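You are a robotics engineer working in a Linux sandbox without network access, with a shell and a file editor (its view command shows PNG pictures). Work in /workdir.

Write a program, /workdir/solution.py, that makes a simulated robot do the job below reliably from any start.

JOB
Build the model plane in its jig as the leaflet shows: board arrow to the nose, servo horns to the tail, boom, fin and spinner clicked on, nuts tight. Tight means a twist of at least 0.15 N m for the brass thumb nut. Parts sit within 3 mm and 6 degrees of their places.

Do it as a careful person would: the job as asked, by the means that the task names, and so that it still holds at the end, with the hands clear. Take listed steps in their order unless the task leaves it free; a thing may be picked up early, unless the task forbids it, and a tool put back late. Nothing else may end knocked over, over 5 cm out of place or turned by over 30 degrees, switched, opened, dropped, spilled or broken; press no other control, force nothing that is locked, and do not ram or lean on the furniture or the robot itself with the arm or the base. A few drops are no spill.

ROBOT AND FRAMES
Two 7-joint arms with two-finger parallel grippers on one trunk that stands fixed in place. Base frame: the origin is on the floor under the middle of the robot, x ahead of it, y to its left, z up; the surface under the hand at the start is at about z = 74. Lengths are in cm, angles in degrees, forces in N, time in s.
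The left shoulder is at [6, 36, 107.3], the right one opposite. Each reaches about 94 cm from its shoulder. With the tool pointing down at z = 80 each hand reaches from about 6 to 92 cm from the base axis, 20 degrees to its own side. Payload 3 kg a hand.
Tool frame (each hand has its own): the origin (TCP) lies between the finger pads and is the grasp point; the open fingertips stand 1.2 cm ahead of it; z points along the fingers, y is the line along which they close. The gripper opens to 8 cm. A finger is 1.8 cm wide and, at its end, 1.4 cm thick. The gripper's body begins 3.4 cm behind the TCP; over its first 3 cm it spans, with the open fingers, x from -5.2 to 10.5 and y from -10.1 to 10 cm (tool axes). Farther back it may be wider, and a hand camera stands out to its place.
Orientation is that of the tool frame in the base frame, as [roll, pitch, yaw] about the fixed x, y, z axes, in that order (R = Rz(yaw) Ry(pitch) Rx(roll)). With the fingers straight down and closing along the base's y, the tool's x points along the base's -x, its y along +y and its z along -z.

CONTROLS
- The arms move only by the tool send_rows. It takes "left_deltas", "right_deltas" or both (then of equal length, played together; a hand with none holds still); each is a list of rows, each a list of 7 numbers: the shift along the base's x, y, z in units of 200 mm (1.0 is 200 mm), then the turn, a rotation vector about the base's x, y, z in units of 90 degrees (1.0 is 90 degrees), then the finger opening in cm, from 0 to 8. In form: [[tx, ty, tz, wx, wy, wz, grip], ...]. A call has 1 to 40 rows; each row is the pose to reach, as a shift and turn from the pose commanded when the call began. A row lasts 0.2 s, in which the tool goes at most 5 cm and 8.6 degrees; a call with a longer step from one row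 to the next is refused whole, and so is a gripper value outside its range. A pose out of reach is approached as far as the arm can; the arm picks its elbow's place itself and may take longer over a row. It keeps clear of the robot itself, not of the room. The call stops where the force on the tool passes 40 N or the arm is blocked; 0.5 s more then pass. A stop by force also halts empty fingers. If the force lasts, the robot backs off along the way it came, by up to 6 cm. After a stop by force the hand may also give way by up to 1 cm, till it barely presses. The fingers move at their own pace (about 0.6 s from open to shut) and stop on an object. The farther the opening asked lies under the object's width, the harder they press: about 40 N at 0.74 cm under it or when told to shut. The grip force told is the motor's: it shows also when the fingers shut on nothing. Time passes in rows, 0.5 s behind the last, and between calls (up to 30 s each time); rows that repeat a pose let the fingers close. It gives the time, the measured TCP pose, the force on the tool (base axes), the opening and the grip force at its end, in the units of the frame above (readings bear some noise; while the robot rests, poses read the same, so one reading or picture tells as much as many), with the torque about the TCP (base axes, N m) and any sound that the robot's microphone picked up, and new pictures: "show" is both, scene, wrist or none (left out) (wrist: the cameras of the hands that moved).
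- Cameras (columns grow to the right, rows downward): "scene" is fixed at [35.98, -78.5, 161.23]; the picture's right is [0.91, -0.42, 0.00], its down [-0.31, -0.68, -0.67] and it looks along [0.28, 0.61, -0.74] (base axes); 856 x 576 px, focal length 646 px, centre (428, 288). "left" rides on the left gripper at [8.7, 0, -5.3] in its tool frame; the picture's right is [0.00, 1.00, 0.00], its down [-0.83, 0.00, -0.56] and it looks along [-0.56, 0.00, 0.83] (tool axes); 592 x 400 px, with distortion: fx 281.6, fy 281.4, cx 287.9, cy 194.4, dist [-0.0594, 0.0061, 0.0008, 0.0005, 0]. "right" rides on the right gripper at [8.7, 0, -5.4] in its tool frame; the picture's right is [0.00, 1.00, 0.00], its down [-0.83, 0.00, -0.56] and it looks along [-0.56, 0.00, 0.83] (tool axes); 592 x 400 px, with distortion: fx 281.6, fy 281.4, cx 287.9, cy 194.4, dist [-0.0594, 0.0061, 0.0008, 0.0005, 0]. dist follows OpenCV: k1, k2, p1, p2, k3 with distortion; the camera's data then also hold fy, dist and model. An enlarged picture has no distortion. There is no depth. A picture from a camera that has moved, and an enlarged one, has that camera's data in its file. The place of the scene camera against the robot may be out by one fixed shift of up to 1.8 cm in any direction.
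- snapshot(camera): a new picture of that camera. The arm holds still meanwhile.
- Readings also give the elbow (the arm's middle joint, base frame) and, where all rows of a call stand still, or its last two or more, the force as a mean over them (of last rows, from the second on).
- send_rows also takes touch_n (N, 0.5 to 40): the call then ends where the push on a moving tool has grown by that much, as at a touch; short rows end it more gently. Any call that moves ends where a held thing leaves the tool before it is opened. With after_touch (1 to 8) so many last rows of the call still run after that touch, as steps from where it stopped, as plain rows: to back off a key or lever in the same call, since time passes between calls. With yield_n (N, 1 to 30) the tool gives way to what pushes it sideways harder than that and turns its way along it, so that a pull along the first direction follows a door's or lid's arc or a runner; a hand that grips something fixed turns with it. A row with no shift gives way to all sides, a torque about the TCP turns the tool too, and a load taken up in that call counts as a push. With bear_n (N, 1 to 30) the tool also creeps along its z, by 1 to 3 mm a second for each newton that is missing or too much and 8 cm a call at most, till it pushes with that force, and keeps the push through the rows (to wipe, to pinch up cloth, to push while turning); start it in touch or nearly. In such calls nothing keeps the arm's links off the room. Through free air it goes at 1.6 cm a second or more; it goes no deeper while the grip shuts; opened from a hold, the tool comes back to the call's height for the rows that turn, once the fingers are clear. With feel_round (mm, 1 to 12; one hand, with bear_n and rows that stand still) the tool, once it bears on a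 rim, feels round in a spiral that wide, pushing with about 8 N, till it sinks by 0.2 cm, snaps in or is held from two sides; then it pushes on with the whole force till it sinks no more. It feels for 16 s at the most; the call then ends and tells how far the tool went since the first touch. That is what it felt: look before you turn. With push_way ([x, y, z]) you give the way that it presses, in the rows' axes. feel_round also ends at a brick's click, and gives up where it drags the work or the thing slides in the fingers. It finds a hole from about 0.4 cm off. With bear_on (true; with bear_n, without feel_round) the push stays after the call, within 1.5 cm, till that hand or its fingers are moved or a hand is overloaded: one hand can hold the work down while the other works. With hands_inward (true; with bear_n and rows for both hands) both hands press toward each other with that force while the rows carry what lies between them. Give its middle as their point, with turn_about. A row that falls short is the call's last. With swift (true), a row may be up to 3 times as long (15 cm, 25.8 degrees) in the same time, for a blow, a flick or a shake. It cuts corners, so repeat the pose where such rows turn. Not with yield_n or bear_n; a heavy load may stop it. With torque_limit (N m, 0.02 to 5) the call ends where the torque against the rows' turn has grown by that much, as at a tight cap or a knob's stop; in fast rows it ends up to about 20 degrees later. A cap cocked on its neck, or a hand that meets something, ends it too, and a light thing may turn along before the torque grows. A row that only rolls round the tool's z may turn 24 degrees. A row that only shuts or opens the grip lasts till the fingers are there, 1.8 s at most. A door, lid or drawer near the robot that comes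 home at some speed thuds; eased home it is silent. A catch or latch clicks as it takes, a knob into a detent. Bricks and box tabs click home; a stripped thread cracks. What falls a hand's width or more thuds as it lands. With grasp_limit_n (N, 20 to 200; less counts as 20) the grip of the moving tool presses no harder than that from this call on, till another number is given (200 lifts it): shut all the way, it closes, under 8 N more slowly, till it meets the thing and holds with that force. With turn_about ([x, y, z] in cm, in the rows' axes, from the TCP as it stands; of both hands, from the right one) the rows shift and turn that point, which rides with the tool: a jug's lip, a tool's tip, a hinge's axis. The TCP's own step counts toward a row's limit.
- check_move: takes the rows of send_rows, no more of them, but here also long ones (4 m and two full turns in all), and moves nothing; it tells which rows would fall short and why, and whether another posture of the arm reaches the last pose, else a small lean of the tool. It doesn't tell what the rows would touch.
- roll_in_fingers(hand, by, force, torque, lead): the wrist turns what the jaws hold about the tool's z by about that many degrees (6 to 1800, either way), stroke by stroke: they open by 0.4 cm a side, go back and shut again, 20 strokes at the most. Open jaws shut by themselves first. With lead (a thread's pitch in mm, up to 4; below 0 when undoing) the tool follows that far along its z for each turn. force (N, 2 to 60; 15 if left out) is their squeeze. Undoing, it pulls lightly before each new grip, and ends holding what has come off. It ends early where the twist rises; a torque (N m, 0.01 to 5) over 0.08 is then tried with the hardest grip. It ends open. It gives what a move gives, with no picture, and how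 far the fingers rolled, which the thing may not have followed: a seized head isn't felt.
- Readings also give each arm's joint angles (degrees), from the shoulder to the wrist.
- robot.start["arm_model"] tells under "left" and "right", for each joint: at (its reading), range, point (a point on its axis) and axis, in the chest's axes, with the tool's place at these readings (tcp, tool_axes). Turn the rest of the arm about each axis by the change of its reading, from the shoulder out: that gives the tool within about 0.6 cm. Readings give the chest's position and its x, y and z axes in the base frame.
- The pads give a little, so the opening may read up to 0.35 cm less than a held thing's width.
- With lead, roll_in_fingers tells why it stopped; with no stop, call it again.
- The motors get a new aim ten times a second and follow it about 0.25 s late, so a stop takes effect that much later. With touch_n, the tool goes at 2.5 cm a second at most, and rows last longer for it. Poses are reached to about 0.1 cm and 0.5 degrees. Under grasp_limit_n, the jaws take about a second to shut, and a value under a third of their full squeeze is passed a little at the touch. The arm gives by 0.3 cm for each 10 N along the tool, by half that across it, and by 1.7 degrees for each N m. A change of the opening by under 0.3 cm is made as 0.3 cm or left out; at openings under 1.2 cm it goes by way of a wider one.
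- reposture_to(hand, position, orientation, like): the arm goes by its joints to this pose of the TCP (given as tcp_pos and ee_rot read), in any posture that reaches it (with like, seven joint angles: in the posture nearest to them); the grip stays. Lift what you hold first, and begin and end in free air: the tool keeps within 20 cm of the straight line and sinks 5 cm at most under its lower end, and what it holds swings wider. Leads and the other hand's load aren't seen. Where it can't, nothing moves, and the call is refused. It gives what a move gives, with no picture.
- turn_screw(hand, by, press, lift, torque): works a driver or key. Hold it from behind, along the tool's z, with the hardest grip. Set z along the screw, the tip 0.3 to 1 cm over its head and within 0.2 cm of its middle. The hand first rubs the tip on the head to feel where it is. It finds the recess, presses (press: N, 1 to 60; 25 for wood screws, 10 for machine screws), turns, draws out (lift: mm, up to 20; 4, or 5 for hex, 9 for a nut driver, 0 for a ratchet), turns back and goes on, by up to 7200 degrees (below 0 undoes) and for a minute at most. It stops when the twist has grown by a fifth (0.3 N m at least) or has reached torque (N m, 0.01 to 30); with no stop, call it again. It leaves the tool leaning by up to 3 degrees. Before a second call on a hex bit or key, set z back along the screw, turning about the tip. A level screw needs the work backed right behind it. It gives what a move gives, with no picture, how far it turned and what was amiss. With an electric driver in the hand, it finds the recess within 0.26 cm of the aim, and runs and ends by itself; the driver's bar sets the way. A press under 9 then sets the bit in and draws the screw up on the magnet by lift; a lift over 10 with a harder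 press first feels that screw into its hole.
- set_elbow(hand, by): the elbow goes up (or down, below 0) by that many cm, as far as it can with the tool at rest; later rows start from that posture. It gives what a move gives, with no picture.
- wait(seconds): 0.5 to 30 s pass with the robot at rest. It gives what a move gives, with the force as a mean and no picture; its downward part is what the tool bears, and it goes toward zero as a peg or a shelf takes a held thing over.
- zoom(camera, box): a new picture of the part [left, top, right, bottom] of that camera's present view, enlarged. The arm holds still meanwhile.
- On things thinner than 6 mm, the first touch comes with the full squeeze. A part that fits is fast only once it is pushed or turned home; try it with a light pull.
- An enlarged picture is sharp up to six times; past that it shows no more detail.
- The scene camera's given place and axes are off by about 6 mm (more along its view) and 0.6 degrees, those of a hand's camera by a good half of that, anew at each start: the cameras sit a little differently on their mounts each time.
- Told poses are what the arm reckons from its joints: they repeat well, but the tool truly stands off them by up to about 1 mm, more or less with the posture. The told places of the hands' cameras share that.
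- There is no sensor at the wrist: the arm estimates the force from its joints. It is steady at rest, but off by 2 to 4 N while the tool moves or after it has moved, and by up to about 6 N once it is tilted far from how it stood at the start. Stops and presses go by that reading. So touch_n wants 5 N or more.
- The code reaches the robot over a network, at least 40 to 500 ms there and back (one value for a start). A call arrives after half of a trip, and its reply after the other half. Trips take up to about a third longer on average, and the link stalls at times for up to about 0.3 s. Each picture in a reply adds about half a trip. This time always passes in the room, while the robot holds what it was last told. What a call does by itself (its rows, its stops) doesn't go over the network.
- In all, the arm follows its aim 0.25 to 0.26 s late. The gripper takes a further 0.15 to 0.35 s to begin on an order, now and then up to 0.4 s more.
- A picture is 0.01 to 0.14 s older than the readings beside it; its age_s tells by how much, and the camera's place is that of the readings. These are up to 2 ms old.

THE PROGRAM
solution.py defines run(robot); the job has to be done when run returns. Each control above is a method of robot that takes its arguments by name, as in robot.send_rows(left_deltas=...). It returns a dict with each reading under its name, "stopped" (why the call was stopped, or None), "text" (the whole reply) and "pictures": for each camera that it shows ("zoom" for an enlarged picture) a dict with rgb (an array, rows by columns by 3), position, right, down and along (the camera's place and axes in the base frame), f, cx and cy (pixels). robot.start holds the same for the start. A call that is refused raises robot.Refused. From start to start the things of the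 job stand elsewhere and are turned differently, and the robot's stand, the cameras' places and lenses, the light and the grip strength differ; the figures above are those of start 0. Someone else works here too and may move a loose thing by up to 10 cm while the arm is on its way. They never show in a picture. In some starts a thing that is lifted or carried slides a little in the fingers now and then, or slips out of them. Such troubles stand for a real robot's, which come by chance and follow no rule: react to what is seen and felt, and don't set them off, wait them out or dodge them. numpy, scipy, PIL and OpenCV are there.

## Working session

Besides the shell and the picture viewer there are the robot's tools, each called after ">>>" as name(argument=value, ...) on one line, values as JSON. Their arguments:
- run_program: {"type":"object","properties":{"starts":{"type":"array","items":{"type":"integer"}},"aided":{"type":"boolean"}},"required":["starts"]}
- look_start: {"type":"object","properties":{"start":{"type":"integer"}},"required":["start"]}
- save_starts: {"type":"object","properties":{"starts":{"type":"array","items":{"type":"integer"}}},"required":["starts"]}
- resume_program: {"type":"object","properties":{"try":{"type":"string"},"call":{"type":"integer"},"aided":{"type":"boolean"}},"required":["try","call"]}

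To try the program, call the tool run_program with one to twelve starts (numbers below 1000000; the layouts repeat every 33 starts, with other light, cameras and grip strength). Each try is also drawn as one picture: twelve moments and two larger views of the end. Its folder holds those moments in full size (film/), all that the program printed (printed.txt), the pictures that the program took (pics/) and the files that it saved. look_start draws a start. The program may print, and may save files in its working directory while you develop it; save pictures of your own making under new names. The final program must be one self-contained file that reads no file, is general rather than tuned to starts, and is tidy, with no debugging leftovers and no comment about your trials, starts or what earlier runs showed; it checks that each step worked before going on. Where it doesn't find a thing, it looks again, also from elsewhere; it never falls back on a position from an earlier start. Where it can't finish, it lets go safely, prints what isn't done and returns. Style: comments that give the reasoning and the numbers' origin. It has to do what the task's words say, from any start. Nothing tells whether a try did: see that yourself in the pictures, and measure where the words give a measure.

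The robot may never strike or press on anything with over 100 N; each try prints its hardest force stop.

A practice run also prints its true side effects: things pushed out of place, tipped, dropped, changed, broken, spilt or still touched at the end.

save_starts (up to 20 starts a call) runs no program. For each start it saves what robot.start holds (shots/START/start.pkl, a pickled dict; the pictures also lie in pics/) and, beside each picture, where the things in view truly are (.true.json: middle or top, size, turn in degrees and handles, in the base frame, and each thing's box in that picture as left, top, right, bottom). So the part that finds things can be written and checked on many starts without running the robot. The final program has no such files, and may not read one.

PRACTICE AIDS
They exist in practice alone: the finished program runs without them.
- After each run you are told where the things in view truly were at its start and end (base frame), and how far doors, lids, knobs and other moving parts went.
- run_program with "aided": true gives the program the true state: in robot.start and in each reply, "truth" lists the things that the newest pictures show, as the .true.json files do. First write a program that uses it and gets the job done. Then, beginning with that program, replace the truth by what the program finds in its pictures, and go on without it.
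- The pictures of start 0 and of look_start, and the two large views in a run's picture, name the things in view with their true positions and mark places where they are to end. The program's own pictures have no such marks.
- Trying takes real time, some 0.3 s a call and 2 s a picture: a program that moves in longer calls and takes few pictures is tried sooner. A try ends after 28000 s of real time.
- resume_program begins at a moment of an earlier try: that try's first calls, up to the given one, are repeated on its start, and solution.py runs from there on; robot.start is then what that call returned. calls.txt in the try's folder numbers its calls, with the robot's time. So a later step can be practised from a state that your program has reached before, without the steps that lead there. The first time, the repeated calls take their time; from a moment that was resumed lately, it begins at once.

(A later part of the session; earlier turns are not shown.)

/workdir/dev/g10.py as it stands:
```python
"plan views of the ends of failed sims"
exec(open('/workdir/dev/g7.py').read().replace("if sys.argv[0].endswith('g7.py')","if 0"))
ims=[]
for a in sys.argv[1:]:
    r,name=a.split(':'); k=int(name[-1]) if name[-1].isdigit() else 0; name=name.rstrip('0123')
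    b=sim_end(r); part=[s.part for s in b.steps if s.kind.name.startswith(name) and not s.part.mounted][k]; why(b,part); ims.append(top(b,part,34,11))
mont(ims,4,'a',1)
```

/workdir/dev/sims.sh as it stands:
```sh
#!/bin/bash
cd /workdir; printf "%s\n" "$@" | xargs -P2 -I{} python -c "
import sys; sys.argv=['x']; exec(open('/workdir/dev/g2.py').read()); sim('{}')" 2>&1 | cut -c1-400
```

>>> run_program(starts=[46,47,48,49,50,51,52,53,54,55])

```text
start 46: the program ran to its end; ended at 41 s after 30 calls; force stops 0; side effects: none; picture: runs/032_start46/film.png
truly, at the start (base frame, cm): yellow battery middle [70.7, 56.7, 75.1], turned -163.0 degrees; purple receiver middle [74.8, 49.5, 74.9], turned -58.0 degrees; tail servo middle [50.2, 20.4, 75.8], turned 0.0 degrees; tail servo middle [76.1, 21.0, 75.8], turned -25.0 degrees; blue spacer middle [56.9, 22.9, 74.6], turned -165.0 degrees; blue spacer middle [56.6, 12.6, 74.6], turned -13.0 degrees; blue spacer middle [60.3, -6.9, 74.6], turned -62.0 degrees; blue spacer middle [59.8, 18.0, 74.6], turned 170.0 degrees; controller board middle [65.0, -43.0, 74.5], turned -117.0 degrees; cardboard tailplane middle [71.7, 39.4, 74.6], turned 86.0 degrees; green-tipped wing middle [54.3, -21.8, 75.5], turned -99.0 degrees; red-tipped wing middle [43.1, -0.4, 75.5], turned 24.0 degrees; wing bridge middle [82.4, 26.6, 74.4], turned 100.0 degrees; red motor middle [77.5, 5.8, 76.7], turned -81.0 degrees; small propeller middle [91.3, 41.9, 74.5], turned 121.0 degrees; tail boom middle [82.2, -5.9, 75.0], turned 47.0 degrees
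truly, at the end (base frame, cm): yellow battery middle [70.7, 56.7, 75.1], turned -163.0 degrees; purple receiver middle [74.8, 49.5, 74.9], turned -58.0 degrees; tail servo middle [50.2, 20.4, 75.8], turned 0.0 degrees; tail servo middle [76.1, 21.0, 75.8], turned -25.0 degrees; blue spacer middle [56.9, 22.9, 74.6], turned -165.0 degrees; blue spacer middle [56.6, 12.6, 74.6], turned -13.0 degrees; blue spacer middle [60.3, -6.9, 74.6], turned -62.0 degrees; blue spacer middle [59.8, 18.0, 74.6], turned 170.0 degrees; controller board middle [65.0, -43.0, 74.5], turned -117.0 degrees; cardboard tailplane middle [71.7, 39.4, 74.6], turned 86.0 degrees; green-tipped wing middle [54.3, -21.8, 75.5], turned -99.0 degrees; red-tipped wing middle [43.1, -0.4, 75.5], turned 24.0 degrees; wing bridge middle [82.4, 26.6, 74.4], turned 100.0 degrees; red motor middle [77.5, 5.8, 76.7], turned -81.0 degrees; small propeller middle [91.3, 41.9, 74.5], turned 121.0 degrees; tail boom middle [82.2, -5.9, 75.0], turned 47.0 degrees
missing []
30 calls, sim 41 s, real 63 s

start 47: the program ran to its end; ended at 39 s after 30 calls; force stops 0; side effects: none; picture: runs/032_start47/film.png
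truly, at the start (base frame, cm): yellow battery middle [30.7, 20.8, 75.1], turned -92.0 degrees; purple receiver middle [48.2, 21.9, 74.9], turned -58.0 degrees; tail servo middle [58.7, 44.2, 75.8], turned -160.0 degrees; tail servo middle [56.4, 26.9, 75.8], turned 36.0 degrees; blue spacer middle [73.0, 46.9, 74.6], turned -82.0 degrees; blue spacer middle [38.1, 18.0, 74.6], turned -8.0 degrees; blue spacer middle [50.7, 27.6, 74.6], turned 170.0 degrees; controller board middle [58.4, -46.0, 74.5], turned 98.0 degrees; cardboard tailplane middle [57.1, 37.2, 74.6], turned 96.0 degrees; green-tipped wing middle [33.9, -1.1, 75.5], turned -145.0 degrees; red-tipped wing middle [63.8, -27.2, 75.5], turned -59.0 degrees; wing bridge middle [79.8, 23.1, 74.4], turned -142.0 degrees; red motor middle [82.1, -2.0, 76.7], turned -133.0 degrees; small propeller middle [87.2, 39.0, 74.5], turned 105.0 degrees; tail boom middle [70.4, 14.1, 75.0], turned 96.0 degrees; cardboard fin middle [35.8, -19.8, 74.6], turned 163.0 degrees
truly, at the end (base frame, cm): yellow battery middle [30.7, 20.8, 75.1], turned -92.0 degrees; purple receiver middle [48.2, 21.9, 74.9], turned -58.0 degrees; tail servo middle [58.7, 44.2, 75.8], turned -160.0 degrees; tail servo middle [56.4, 26.9, 75.8], turned 36.0 degrees; blue spacer middle [73.0, 46.9, 74.6], turned -82.0 degrees; blue spacer middle [38.1, 18.0, 74.6], turned -8.0 degrees; blue spacer middle [50.7, 27.6, 74.6], turned 170.0 degrees; controller board middle [58.4, -46.0, 74.5], turned 98.0 degrees; cardboard tailplane middle [57.1, 37.2, 74.6], turned 96.0 degrees; green-tipped wing middle [33.9, -1.1, 75.5], turned -145.0 degrees; red-tipped wing middle [63.8, -27.2, 75.5], turned -59.0 degrees; wing bridge middle [79.8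, 23.1, 74.4], turned -142.0 degrees; red motor middle [82.1, -2.0, 76.7], turned -133.0 degrees; small propeller middle [87.2, 39.0, 74.5], turned 105.0 degrees; tail boom middle [70.4, 14.1, 75.0], turned 96.0 degrees; cardboard fin middle [35.8, -19.8, 74.6], turned 163.0 degrees
missing []
30 calls, sim 39 s, real 55 s

start 48: the program ran to its end; ended at 38 s after 30 calls; force stops 0; side effects: none; picture: runs/032_start48/film.png
truly, at the start (base frame, cm): yellow battery middle [69.4, 32.0, 75.1], turned 25.0 degrees; purple receiver middle [40.9, 29.2, 74.9], turned 97.0 degrees; tail servo middle [61.8, 21.6, 75.8], turned -110.0 degrees; tail servo middle [85.3, 30.9, 75.8], turned 15.0 degrees; blue spacer middle [46.5, 2.8, 74.6], turned 13.0 degrees; blue spacer middle [81.4, -8.3, 74.6], turned 170.0 degrees; blue spacer middle [56.6, 6.5, 74.6], turned 33.0 degrees; blue spacer middle [52.9, 13.8, 74.6], turned 25.0 degrees; controller board middle [78.7, -25.3, 74.5], turned -27.0 degrees; cardboard tailplane middle [46.7, 20.8, 74.6], turned 101.0 degrees; green-tipped wing middle [52.3, -38.2, 75.5], turned -92.0 degrees; red-tipped wing middle [73.8, -44.1, 75.5], turned -72.0 degrees; wing bridge middle [79.9, 5.6, 74.4], turned -5.0 degrees; red motor middle [50.5, -56.4, 76.7], turned 35.0 degrees; small propeller middle [92.1, 19.5, 74.5], turned -39.0 degrees; tail boom middle [70.6, 2.1, 75.0], turned -95.0 degrees
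truly, at the end (base frame, cm): yellow battery middle [69.4, 32.0, 75.1], turned 25.0 degrees; purple receiver middle [40.9, 29.2, 74.9], turned 97.0 degrees; tail servo middle [61.8, 21.6, 75.8], turned -110.0 degrees; tail servo middle [85.3, 30.9, 75.8], turned 15.0 degrees; blue spacer middle [46.5, 2.8, 74.6], turned 13.0 degrees; blue spacer middle [81.4, -8.3, 74.6], turned 170.0 degrees; blue spacer middle [56.6, 6.5, 74.6], turned 33.0 degrees; blue spacer middle [52.9, 13.8, 74.6], turned 25.0 degrees; controller board middle [78.7, -25.3, 74.5], turned -27.0 degrees; cardboard tailplane middle [46.7, 20.8, 74.6], turned 101.0 degrees; green-tipped wing middle [52.3, -38.2, 75.5], turned -92.0 degrees; red-tipped wing middle [73.8, -44.1, 75.5], turned -72.0 degrees; wing bridge middle [79.9, 5.6, 74.4], turned -5.0 degrees; red motor middle [50.5, -56.4, 76.7], turned 35.0 degrees; small propeller middle [92.1, 19.5, 74.5], turned -39.0 degrees; tail boom middle [70.6, 2.1, 75.0], turned -95.0 degrees
missing []
30 calls, sim 38 s, real 58 s

start 49: the program ran to its end; ended at 40 s after 30 calls; force stops 0; side effects: none; picture: runs/032_start49/film.png
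truly, at the start (base frame, cm): yellow battery middle [60.2, 35.7, 75.1], turned -88.0 degrees; purple receiver middle [77.6, 51.1, 74.9], turned -53.0 degrees; tail servo middle [52.0, 33.0, 75.8], turned -136.0 degrees; tail servo middle [78.8, 27.3, 75.8], turned -171.0 degrees; blue spacer middle [44.0, 18.7, 74.6], turned -12.0 degrees; blue spacer middle [68.8, 40.4, 74.6], turned 130.0 degrees; blue spacer middle [47.6, -15.0, 74.6], turned 118.0 degrees; blue spacer middle [62.3, 42.0, 74.6], turned -46.0 degrees; controller board middle [71.5, -33.1, 74.5], turned 22.0 degrees; cardboard tailplane middle [37.1, 42.3, 74.6], turned 26.0 degrees; green-tipped wing middle [46.7, -43.3, 75.5], turned -23.0 degrees; red-tipped wing middle [73.0, -19.7, 75.5], turned -44.0 degrees; wing bridge middle [75.7, 6.8, 74.4], turned -93.0 degrees; red motor middle [57.5, -26.7, 76.7], turned -89.0 degrees; small propeller middle [73.9, 39.4, 74.5], turned -104.0 degrees; tail boom middle [70.0, 20.6, 75.9], turned -88.0 degrees
truly, at the end (base frame, cm): yellow battery middle [60.2, 35.7, 75.1], turned -88.0 degrees; purple receiver middle [77.6, 51.1, 74.9], turned -53.0 degrees; tail servo middle [52.0, 33.0, 75.8], turned -136.0 degrees; tail servo middle [78.8, 27.3, 75.8], turned -171.0 degrees; blue spacer middle [44.0, 18.7, 74.6], turned -12.0 degrees; blue spacer middle [68.8, 40.4, 74.6], turned 130.0 degrees; blue spacer middle [47.6, -15.0, 74.6], turned 118.0 degrees; blue spacer middle [62.3, 42.0, 74.6], turned -46.0 degrees; controller board middle [71.5, -33.1, 74.5], turned 22.0 degrees; cardboard tailplane middle [37.1, 42.3, 74.6], turned 26.0 degrees; green-tipped wing middle [46.7, -43.3, 75.5], turned -23.0 degrees; red-tipped wing middle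 [73.0, -19.7, 75.5], turned -44.0 degrees; wing bridge middle [75.7, 6.8, 74.4], turned -93.0 degrees; red motor middle [57.5, -26.7, 76.7], turned -89.0 degrees; small propeller middle [73.9, 39.4, 74.5], turned -104.0 degrees; tail boom middle [70.0, 20.6, 75.9], turned -88.0 degrees
missing []
30 calls, sim 40 s, real 57 s

start 50: the program ran to its end; ended at 50 s after 30 calls; force stops 0; side effects: none; picture: runs/032_start50/film.png
truly, at the start (base frame, cm): yellow battery middle [60.1, 51.6, 75.1], turned -114.0 degrees; purple receiver middle [58.6, 28.1, 74.9], turned -151.0 degrees; tail servo middle [81.0, 51.6, 75.8], turned -136.0 degrees; tail servo middle [85.6, 12.5, 75.8], turned -62.0 degrees; blue spacer middle [57.2, 21.9, 74.6], turned -25.0 degrees; blue spacer middle [45.6, 12.0, 74.6], turned 137.0 degrees; blue spacer middle [58.1, 4.8, 74.6], turned 42.0 degrees; blue spacer middle [61.1, 3.4, 74.6], turned 2.0 degrees; controller board middle [56.9, -49.1, 74.5], turned 158.0 degrees; cardboard tailplane middle [48.1, 24.4, 74.6], turned 22.0 degrees; green-tipped wing middle [56.1, -25.6, 75.5], turned -85.0 degrees; red-tipped wing middle [78.9, -29.9, 75.5], turned -52.0 degrees; wing bridge middle [81.6, -12.2, 74.4], turned 71.0 degrees; red motor middle [85.9, 5.5, 76.7], turned -34.0 degrees; small propeller middle [86.4, 36.8, 74.5], turned -162.0 degrees; tail boom middle [68.7, 36.3, 75.0], turned -82.0 degrees
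truly, at the end (base frame, cm): yellow battery middle [60.1, 51.6, 75.1], turned -114.0 degrees; purple receiver middle [58.6, 28.1, 74.9], turned -151.0 degrees; tail servo middle [81.0, 51.6, 75.8], turned -136.0 degrees; tail servo middle [85.6, 12.5, 75.8], turned -62.0 degrees; blue spacer middle [57.2, 21.9, 74.6], turned -25.0 degrees; blue spacer middle [45.6, 12.0, 74.6], turned 137.0 degrees; blue spacer middle [58.1, 4.8, 74.6], turned 42.0 degrees; blue spacer middle [61.1, 3.4, 74.6], turned 2.0 degrees; controller board middle [56.9, -49.1, 74.5], turned 158.0 degrees; cardboard tailplane middle [48.1, 24.4, 74.6], turned 22.0 degrees; green-tipped wing middle [56.1, -25.6, 75.5], turned -85.0 degrees; red-tipped wing middle [78.9, -29.9, 75.5], turned -52.0 degrees; wing bridge middle [81.6, -12.2, 74.4], turned 71.0 degrees; red motor middle [85.9, 5.5, 76.7], turned -34.0 degrees; small propeller middle [86.4, 36.8, 74.5], turned -162.0 degrees; tail boom middle [68.7, 36.3, 75.0], turned -82.0 degrees
missing []
30 calls, sim 50 s, real 63 s

start 51: the program ran to its end; ended at 47 s after 30 calls; force stops 0; side effects: none; picture: runs/032_start51/film.png
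truly, at the start (base frame, cm): yellow battery middle [83.1, 44.8, 75.1], turned 179.0 degrees; purple receiver middle [72.9, -0.7, 74.9], turned -57.0 degrees; tail servo middle [73.6, 24.1, 75.8], turned -65.0 degrees; blue spacer middle [79.2, 22.7, 74.6], turned -160.0 degrees; blue spacer middle [54.4, 24.9, 74.6], turned 177.0 degrees; blue spacer middle [58.7, 40.2, 74.6], turned -115.0 degrees; blue spacer middle [83.2, -9.5, 74.6], turned 87.0 degrees; controller board middle [78.4, -49.2, 74.5], turned 62.0 degrees; cardboard tailplane middle [41.9, 14.3, 74.6], turned 13.0 degrees; green-tipped wing middle [43.0, -28.2, 75.5], turned -129.0 degrees; red-tipped wing middle [65.3, -30.9, 75.5], turned 98.0 degrees; wing bridge middle [76.4, 9.8, 74.4], turned -5.0 degrees; red motor middle [44.7, -15.6, 76.7], turned 104.0 degrees; small propeller middle [68.6, 35.6, 74.5], turned -89.0 degrees; tail boom middle [81.7, 10.3, 75.0], turned -90.0 degrees; cardboard fin middle [63.6, -46.1, 74.6], turned -25.0 degrees
truly, at the end (base frame, cm): yellow battery middle [83.1, 44.8, 75.1], turned 179.0 degrees; purple receiver middle [72.9, -0.7, 74.9], turned -57.0 degrees; tail servo middle [32.9, 21.9, 75.8], turned 101.0 degrees; tail servo middle [73.6, 24.1, 75.8], turned -65.0 degrees; blue spacer middle [79.2, 22.7, 74.6], turned -160.0 degrees; blue spacer middle [54.4, 24.9, 74.6], turned 177.0 degrees; blue spacer middle [58.7, 40.2, 74.6], turned -115.0 degrees; blue spacer middle [83.2, -9.5, 74.6], turned 87.0 degrees; controller board middle [78.4, -49.2, 74.5], turned 62.0 degrees; cardboard tailplane middle [41.9, 14.3, 74.6], turned 13.0 degrees; green-tipped wing middle [43.0, -28.2, 75.5], turned -129.0 degrees; red-tipped wing middle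 [65.3, -30.9, 75.5], turned 98.0 degrees; wing bridge middle [76.4, 9.8, 74.4], turned -5.0 degrees; red motor middle [44.7, -15.6, 76.7], turned 104.0 degrees; small propeller middle [68.6, 35.6, 74.5], turned -89.0 degrees; tail boom middle [81.7, 10.3, 75.0], turned -90.0 degrees
missing []
30 calls, sim 47 s, real 62 s

start 52: the program ran to its end; ended at 47 s after 30 calls; force stops 0; side effects: none; picture: runs/032_start52/film.png
truly, at the start (base frame, cm): yellow battery middle [48.7, 11.2, 75.1], turned 168.0 degrees; purple receiver middle [81.0, 13.7, 74.9], turned -180.0 degrees; tail servo middle [30.9, -10.3, 75.8], turned 41.0 degrees; tail servo middle [69.1, 40.2, 75.8], turned -88.0 degrees; blue spacer middle [55.4, 15.5, 74.6], turned 101.0 degrees; blue spacer middle [79.1, -2.5, 74.6], turned 48.0 degrees; blue spacer middle [73.5, 11.4, 74.6], turned 42.0 degrees; blue spacer middle [63.1, 23.9, 74.6], turned -130.0 degrees; controller board middle [68.4, -56.8, 74.5], turned -80.0 degrees; cardboard tailplane middle [49.0, 22.0, 74.6], turned -78.0 degrees; green-tipped wing middle [46.1, -50.0, 75.5], turned 149.0 degrees; red-tipped wing middle [76.6, -29.8, 75.5], turned -91.0 degrees; wing bridge middle [76.2, -7.9, 74.4], turned 105.0 degrees; red motor middle [64.4, -40.2, 76.7], turned 88.0 degrees; small propeller middle [78.7, 27.4, 74.5], turned -119.0 degrees; tail boom middle [48.2, -6.0, 75.0], turned -170.0 degrees
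truly, at the end (base frame, cm): yellow battery middle [48.7, 11.2, 75.1], turned 168.0 degrees; purple receiver middle [81.0, 13.7, 74.9], turned -180.0 degrees; tail servo middle [30.9, -10.3, 75.8], turned 41.0 degrees; tail servo middle [69.1, 40.2, 75.8], turned -88.0 degrees; blue spacer middle [55.4, 15.5, 74.6], turned 101.0 degrees; blue spacer middle [79.1, -2.5, 74.6], turned 48.0 degrees; blue spacer middle [73.5, 11.4, 74.6], turned 42.0 degrees; blue spacer middle [63.1, 23.9, 74.6], turned -130.0 degrees; controller board middle [68.4, -56.8, 74.5], turned -80.0 degrees; cardboard tailplane middle [49.0, 22.0, 74.6], turned -78.0 degrees; green-tipped wing middle [46.1, -50.0, 75.5], turned 149.0 degrees; red-tipped wing middle [76.6, -29.8, 75.5], turned -91.0 degrees; wing bridge middle [76.2, -7.9, 74.4], turned 105.0 degrees; red motor middle [64.4, -40.2, 76.7], turned 88.0 degrees; small propeller middle [78.7, 27.4, 74.5], turned -119.0 degrees; tail boom middle [48.2, -6.0, 75.0], turned -170.0 degrees
missing []
30 calls, sim 46 s, real 65 s

start 53: the program ran to its end; ended at 40 s after 30 calls; force stops 0; side effects: none; picture: runs/032_start53/film.png
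truly, at the start (base frame, cm): yellow battery middle [79.2, 48.6, 75.1], turned 64.0 degrees; purple receiver middle [73.4, 16.6, 74.9], turned -84.0 degrees; tail servo middle [68.8, 48.6, 75.8], turned -59.0 degrees; tail servo middle [47.2, 50.2, 75.8], turned -128.0 degrees; blue spacer middle [45.1, -12.0, 74.6], turned 89.0 degrees; blue spacer middle [63.4, 47.0, 74.6], turned -17.0 degrees; blue spacer middle [75.4, 10.4, 74.6], turned -122.0 degrees; controller board middle [41.6, -31.1, 74.5], turned -110.0 degrees; cardboard tailplane middle [42.2, 10.7, 74.6], turned -137.0 degrees; green-tipped wing middle [61.3, -45.8, 75.5], turned -63.0 degrees; red-tipped wing middle [71.8, -28.6, 75.5], turned 66.0 degrees; wing bridge middle [68.9, 32.9, 74.4], turned 36.0 degrees; red motor middle [46.8, -20.7, 76.7], turned 81.0 degrees; small propeller middle [81.2, 33.6, 74.5], turned -116.0 degrees; tail boom middle [80.7, 3.3, 75.0], turned 91.0 degrees; cardboard fin middle [73.6, -16.8, 74.6], turned -106.0 degrees
truly, at the end (base frame, cm): yellow battery middle [79.2, 48.6, 75.1], turned 64.0 degrees; purple receiver middle [73.4, 16.6, 74.9], turned -84.0 degrees; tail servo middle [68.8, 48.6, 75.8], turned -59.0 degrees; tail servo middle [47.2, 50.2, 75.8], turned -128.0 degrees; blue spacer middle [45.1, -12.0, 74.6], turned 89.0 degrees; blue spacer middle [69.1, 4.8, 74.6], turned -141.0 degrees; blue spacer middle [63.4, 47.0, 74.6], turned -17.0 degrees; blue spacer middle [75.4, 10.4, 74.6], turned -122.0 degrees; controller board middle [41.6, -31.1, 74.5], turned -110.0 degrees; cardboard tailplane middle [42.2, 10.7, 74.6], turned -137.0 degrees; green-tipped wing middle [61.3, -45.8, 75.5], turned -63.0 degrees; red-tipped wing middle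 [71.8, -28.6, 75.5], turned 66.0 degrees; wing bridge middle [68.9, 32.9, 74.4], turned 36.0 degrees; red motor middle [46.8, -20.7, 76.7], turned 81.0 degrees; small propeller middle [81.2, 33.6, 74.5], turned -116.0 degrees; tail boom middle [80.7, 3.3, 75.0], turned 91.0 degrees
missing []
30 calls, sim 40 s, real 44 s

start 54: the program ran to its end; ended at 53 s after 30 calls; force stops 0; side effects: none; picture: runs/032_start54/film.png
truly, at the start (base frame, cm): yellow battery middle [83.2, 35.3, 75.1], turned 121.0 degrees; purple receiver middle [64.8, 45.1, 74.9], turned -175.0 degrees; tail servo middle [65.0, 35.0, 75.8], turned 4.0 degrees; tail servo middle [45.7, 17.8, 75.8], turned 62.0 degrees; blue spacer middle [56.9, 1.7, 74.6], turned 99.0 degrees; blue spacer middle [47.7, 11.7, 74.6], turned -24.0 degrees; blue spacer middle [79.1, 25.6, 74.6], turned 143.0 degrees; blue spacer middle [56.0, 25.1, 74.6], turned -133.0 degrees; controller board middle [54.4, -39.9, 74.5], turned 125.0 degrees; cardboard tailplane middle [49.9, 42.4, 74.6], turned -59.0 degrees; green-tipped wing middle [44.8, -11.2, 75.5], turned -151.0 degrees; red-tipped wing middle [82.4, -15.4, 75.5], turned -8.0 degrees; wing bridge middle [78.3, 7.1, 74.4], turned 5.0 degrees; red motor middle [40.1, -26.8, 76.7], turned -164.0 degrees; small propeller middle [85.7, 12.7, 74.5], turned 94.0 degrees; tail boom middle [73.4, 25.5, 75.9], turned -90.0 degrees
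truly, at the end (base frame, cm): yellow battery middle [83.2, 35.3, 75.1], turned 121.0 degrees; purple receiver middle [64.8, 45.1, 74.9], turned -175.0 degrees; tail servo middle [65.0, 35.0, 75.8], turned 4.0 degrees; tail servo middle [45.7, 17.8, 75.8], turned 62.0 degrees; blue spacer middle [56.9, 1.7, 74.6], turned 99.0 degrees; blue spacer middle [47.7, 11.7, 74.6], turned -24.0 degrees; blue spacer middle [79.1, 25.6, 74.6], turned 143.0 degrees; blue spacer middle [56.0, 25.1, 74.6], turned -133.0 degrees; controller board middle [54.4, -39.9, 74.5], turned 125.0 degrees; cardboard tailplane middle [49.9, 42.4, 74.6], turned -59.0 degrees; green-tipped wing middle [44.8, -11.2, 75.5], turned -151.0 degrees; red-tipped wing middle [82.4, -15.4, 75.5], turned -8.0 degrees; wing bridge middle [78.3, 7.1, 74.4], turned 5.0 degrees; red motor middle [40.1, -26.8, 76.7], turned -164.0 degrees; small propeller middle [85.7, 12.7, 74.5], turned 94.0 degrees; tail boom middle [73.4, 25.5, 75.9], turned -90.0 degrees
missing []
30 calls, sim 52 s, real 51 s

start 55: the program ran to its end; ended at 41 s after 30 calls; force stops 0; side effects: none; picture: runs/032_start55/film.png
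truly, at the start (base frame, cm): yellow battery middle [70.7, 54.4, 75.1], turned 105.0 degrees; purple receiver middle [59.2, 3.9, 74.9], turned -120.0 degrees; tail servo middle [66.3, 46.1, 75.8], turned 149.0 degrees; tail servo middle [46.3, 43.3, 75.8], turned 21.0 degrees; blue spacer middle [57.4, 15.0, 74.6], turned -81.0 degrees; blue spacer middle [38.6, 16.7, 74.6], turned -59.0 degrees; blue spacer middle [54.1, 3.4, 74.6], turned -11.0 degrees; blue spacer middle [54.7, -17.8, 74.6], turned -39.0 degrees; controller board middle [64.4, -48.0, 74.5], turned 67.0 degrees; cardboard tailplane middle [41.7, 33.0, 74.6], turned -56.0 degrees; green-tipped wing middle [64.5, -34.5, 75.5], turned -68.0 degrees; red-tipped wing middle [79.6, -17.5, 75.5], turned -145.0 degrees; wing bridge middle [75.2, 18.2, 74.4], turned -1.0 degrees; red motor middle [52.2, -50.5, 76.7], turned -9.0 degrees; small propeller middle [82.8, 41.4, 74.5], turned -92.0 degrees; tail boom middle [86.4, 8.1, 75.9], turned -91.0 degrees
truly, at the end (base frame, cm): yellow battery middle [70.7, 54.4, 75.1], turned 105.0 degrees; purple receiver middle [59.2, 3.9, 74.9], turned -120.0 degrees; tail servo middle [66.3, 46.1, 75.8], turned 149.0 degrees; tail servo middle [46.3, 43.3, 75.8], turned 21.0 degrees; blue spacer middle [57.4, 15.0, 74.6], turned -81.0 degrees; blue spacer middle [38.6, 16.7, 74.6], turned -59.0 degrees; blue spacer middle [54.1, 3.4, 74.6], turned -11.0 degrees; blue spacer middle [54.7, -17.8, 74.6], turned -39.0 degrees; controller board middle [64.4, -48.0, 74.5], turned 67.0 degrees; cardboard tailplane middle [41.7, 33.0, 74.6], turned -56.0 degrees; green-tipped wing middle [64.5, -34.5, 75.5], turned -68.0 degrees; red-tipped wing middle [79.6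, -17.5, 75.5], turned -145.0 degrees; wing bridge middle [75.2, 18.2, 74.4], turned -1.0 degrees; red motor middle [52.2, -50.5, 76.7], turned -9.0 degrees; small propeller middle [82.8, 41.4, 74.5], turned -92.0 degrees; tail boom middle [86.4, 8.1, 75.9], turned -91.0 degrees
missing []
30 calls, sim 41 s, real 59 s
```

```bash
cd /workdir && time dev/sims.sh 032_start{46,47,48,49,50,51,52,53,54,55} | sed -E 's/ w[0-9.]+\+[0-9.\/]+//g'
```

```text
032_start47 49s 14 moves FAIL the spinner lies where no hand can take it [17s spacer stop l c0.3 +0>-0] [2s propeller drag [-6.  0.] l c2.2 -20>-20] [3s spinner blocked by []]
032_start46 56s 29 moves ok [13s motor drag [0. 3.] l c3.5 -0>-0] [1s motor drag [2.33 8.69] l c3.3 +0>+0] [3s propeller drag [-8.69  2.33] l c4.8 +40>+40] [3s thumb nut stop l c5.4 +50>+50]
032_start48 25s 10 moves FAIL the spinner lies where no hand can take it [11s propeller drag [-13.   0.] l c5.2 +40>+40] [3s spinner blocked by []]
032_start50 15s 6 moves FAIL the spacer lies where no hand can take it [5s spacer blocked by []]
032_start49 39s 26 moves ok 
032_start51 33s 11 moves FAIL the spinner lies where no hand can take it [9s spinner blocked by []]
032_start53 12s 5 moves FAIL the spacer lies where no hand can take it [7s spacer blocked by []]
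032_start52 59s 25 moves ok [21s boom stop l c2.5 +0>-0]
032_start54 52s 26 moves ok [12s bridge drag [2.33 8.69] l c2.6 +10>+10] [6s propeller blocked by ['bridge']] [1s propeller drag [-6.36  6.36] l c5.8 -20>-20]
032_start55 96s 29 moves ok [31s red-tipped wing drag [ 1.55 -5.8 ] r c8.9 +28>+28] [20s fin stop l c0.0 +4>+4]
real	4m12.603s
user	7m19.014s
sys	0m0.913s
```

```bash
cd /workdir && python dev/g10.py 032_start47:spinner 032_start48:spinner 032_start51:spinner 032_start50:spacer 032_start53:spacer 2>&1 | sed 's/np.float64//g' | cut -c1-250
```

```text
    spinner at [10.67 12.31  1.07] yaw -18 r [(82.0), (73.4)] {'crowded': 108} []
    spinner at [-25.6   39.74   1.46] yaw 122 r [(98.6), (107.1)] {'crowded': 404, 'reach': 104} []
    spinner at [  4.12 -10.16   1.06] yaw 157 r [(66.9), (51.4)] {'crowded': 108} []
    spacer at [-6.92 -5.85  0.65] yaw -46 r [(64.0), (67.6)] {'crowded': 456} []
    spacer at [-8.28  7.18  0.65] yaw -31 r [(70.5), (75.1)] {'crowded': 455, 'ok': 1, 'reach': 1} []
```

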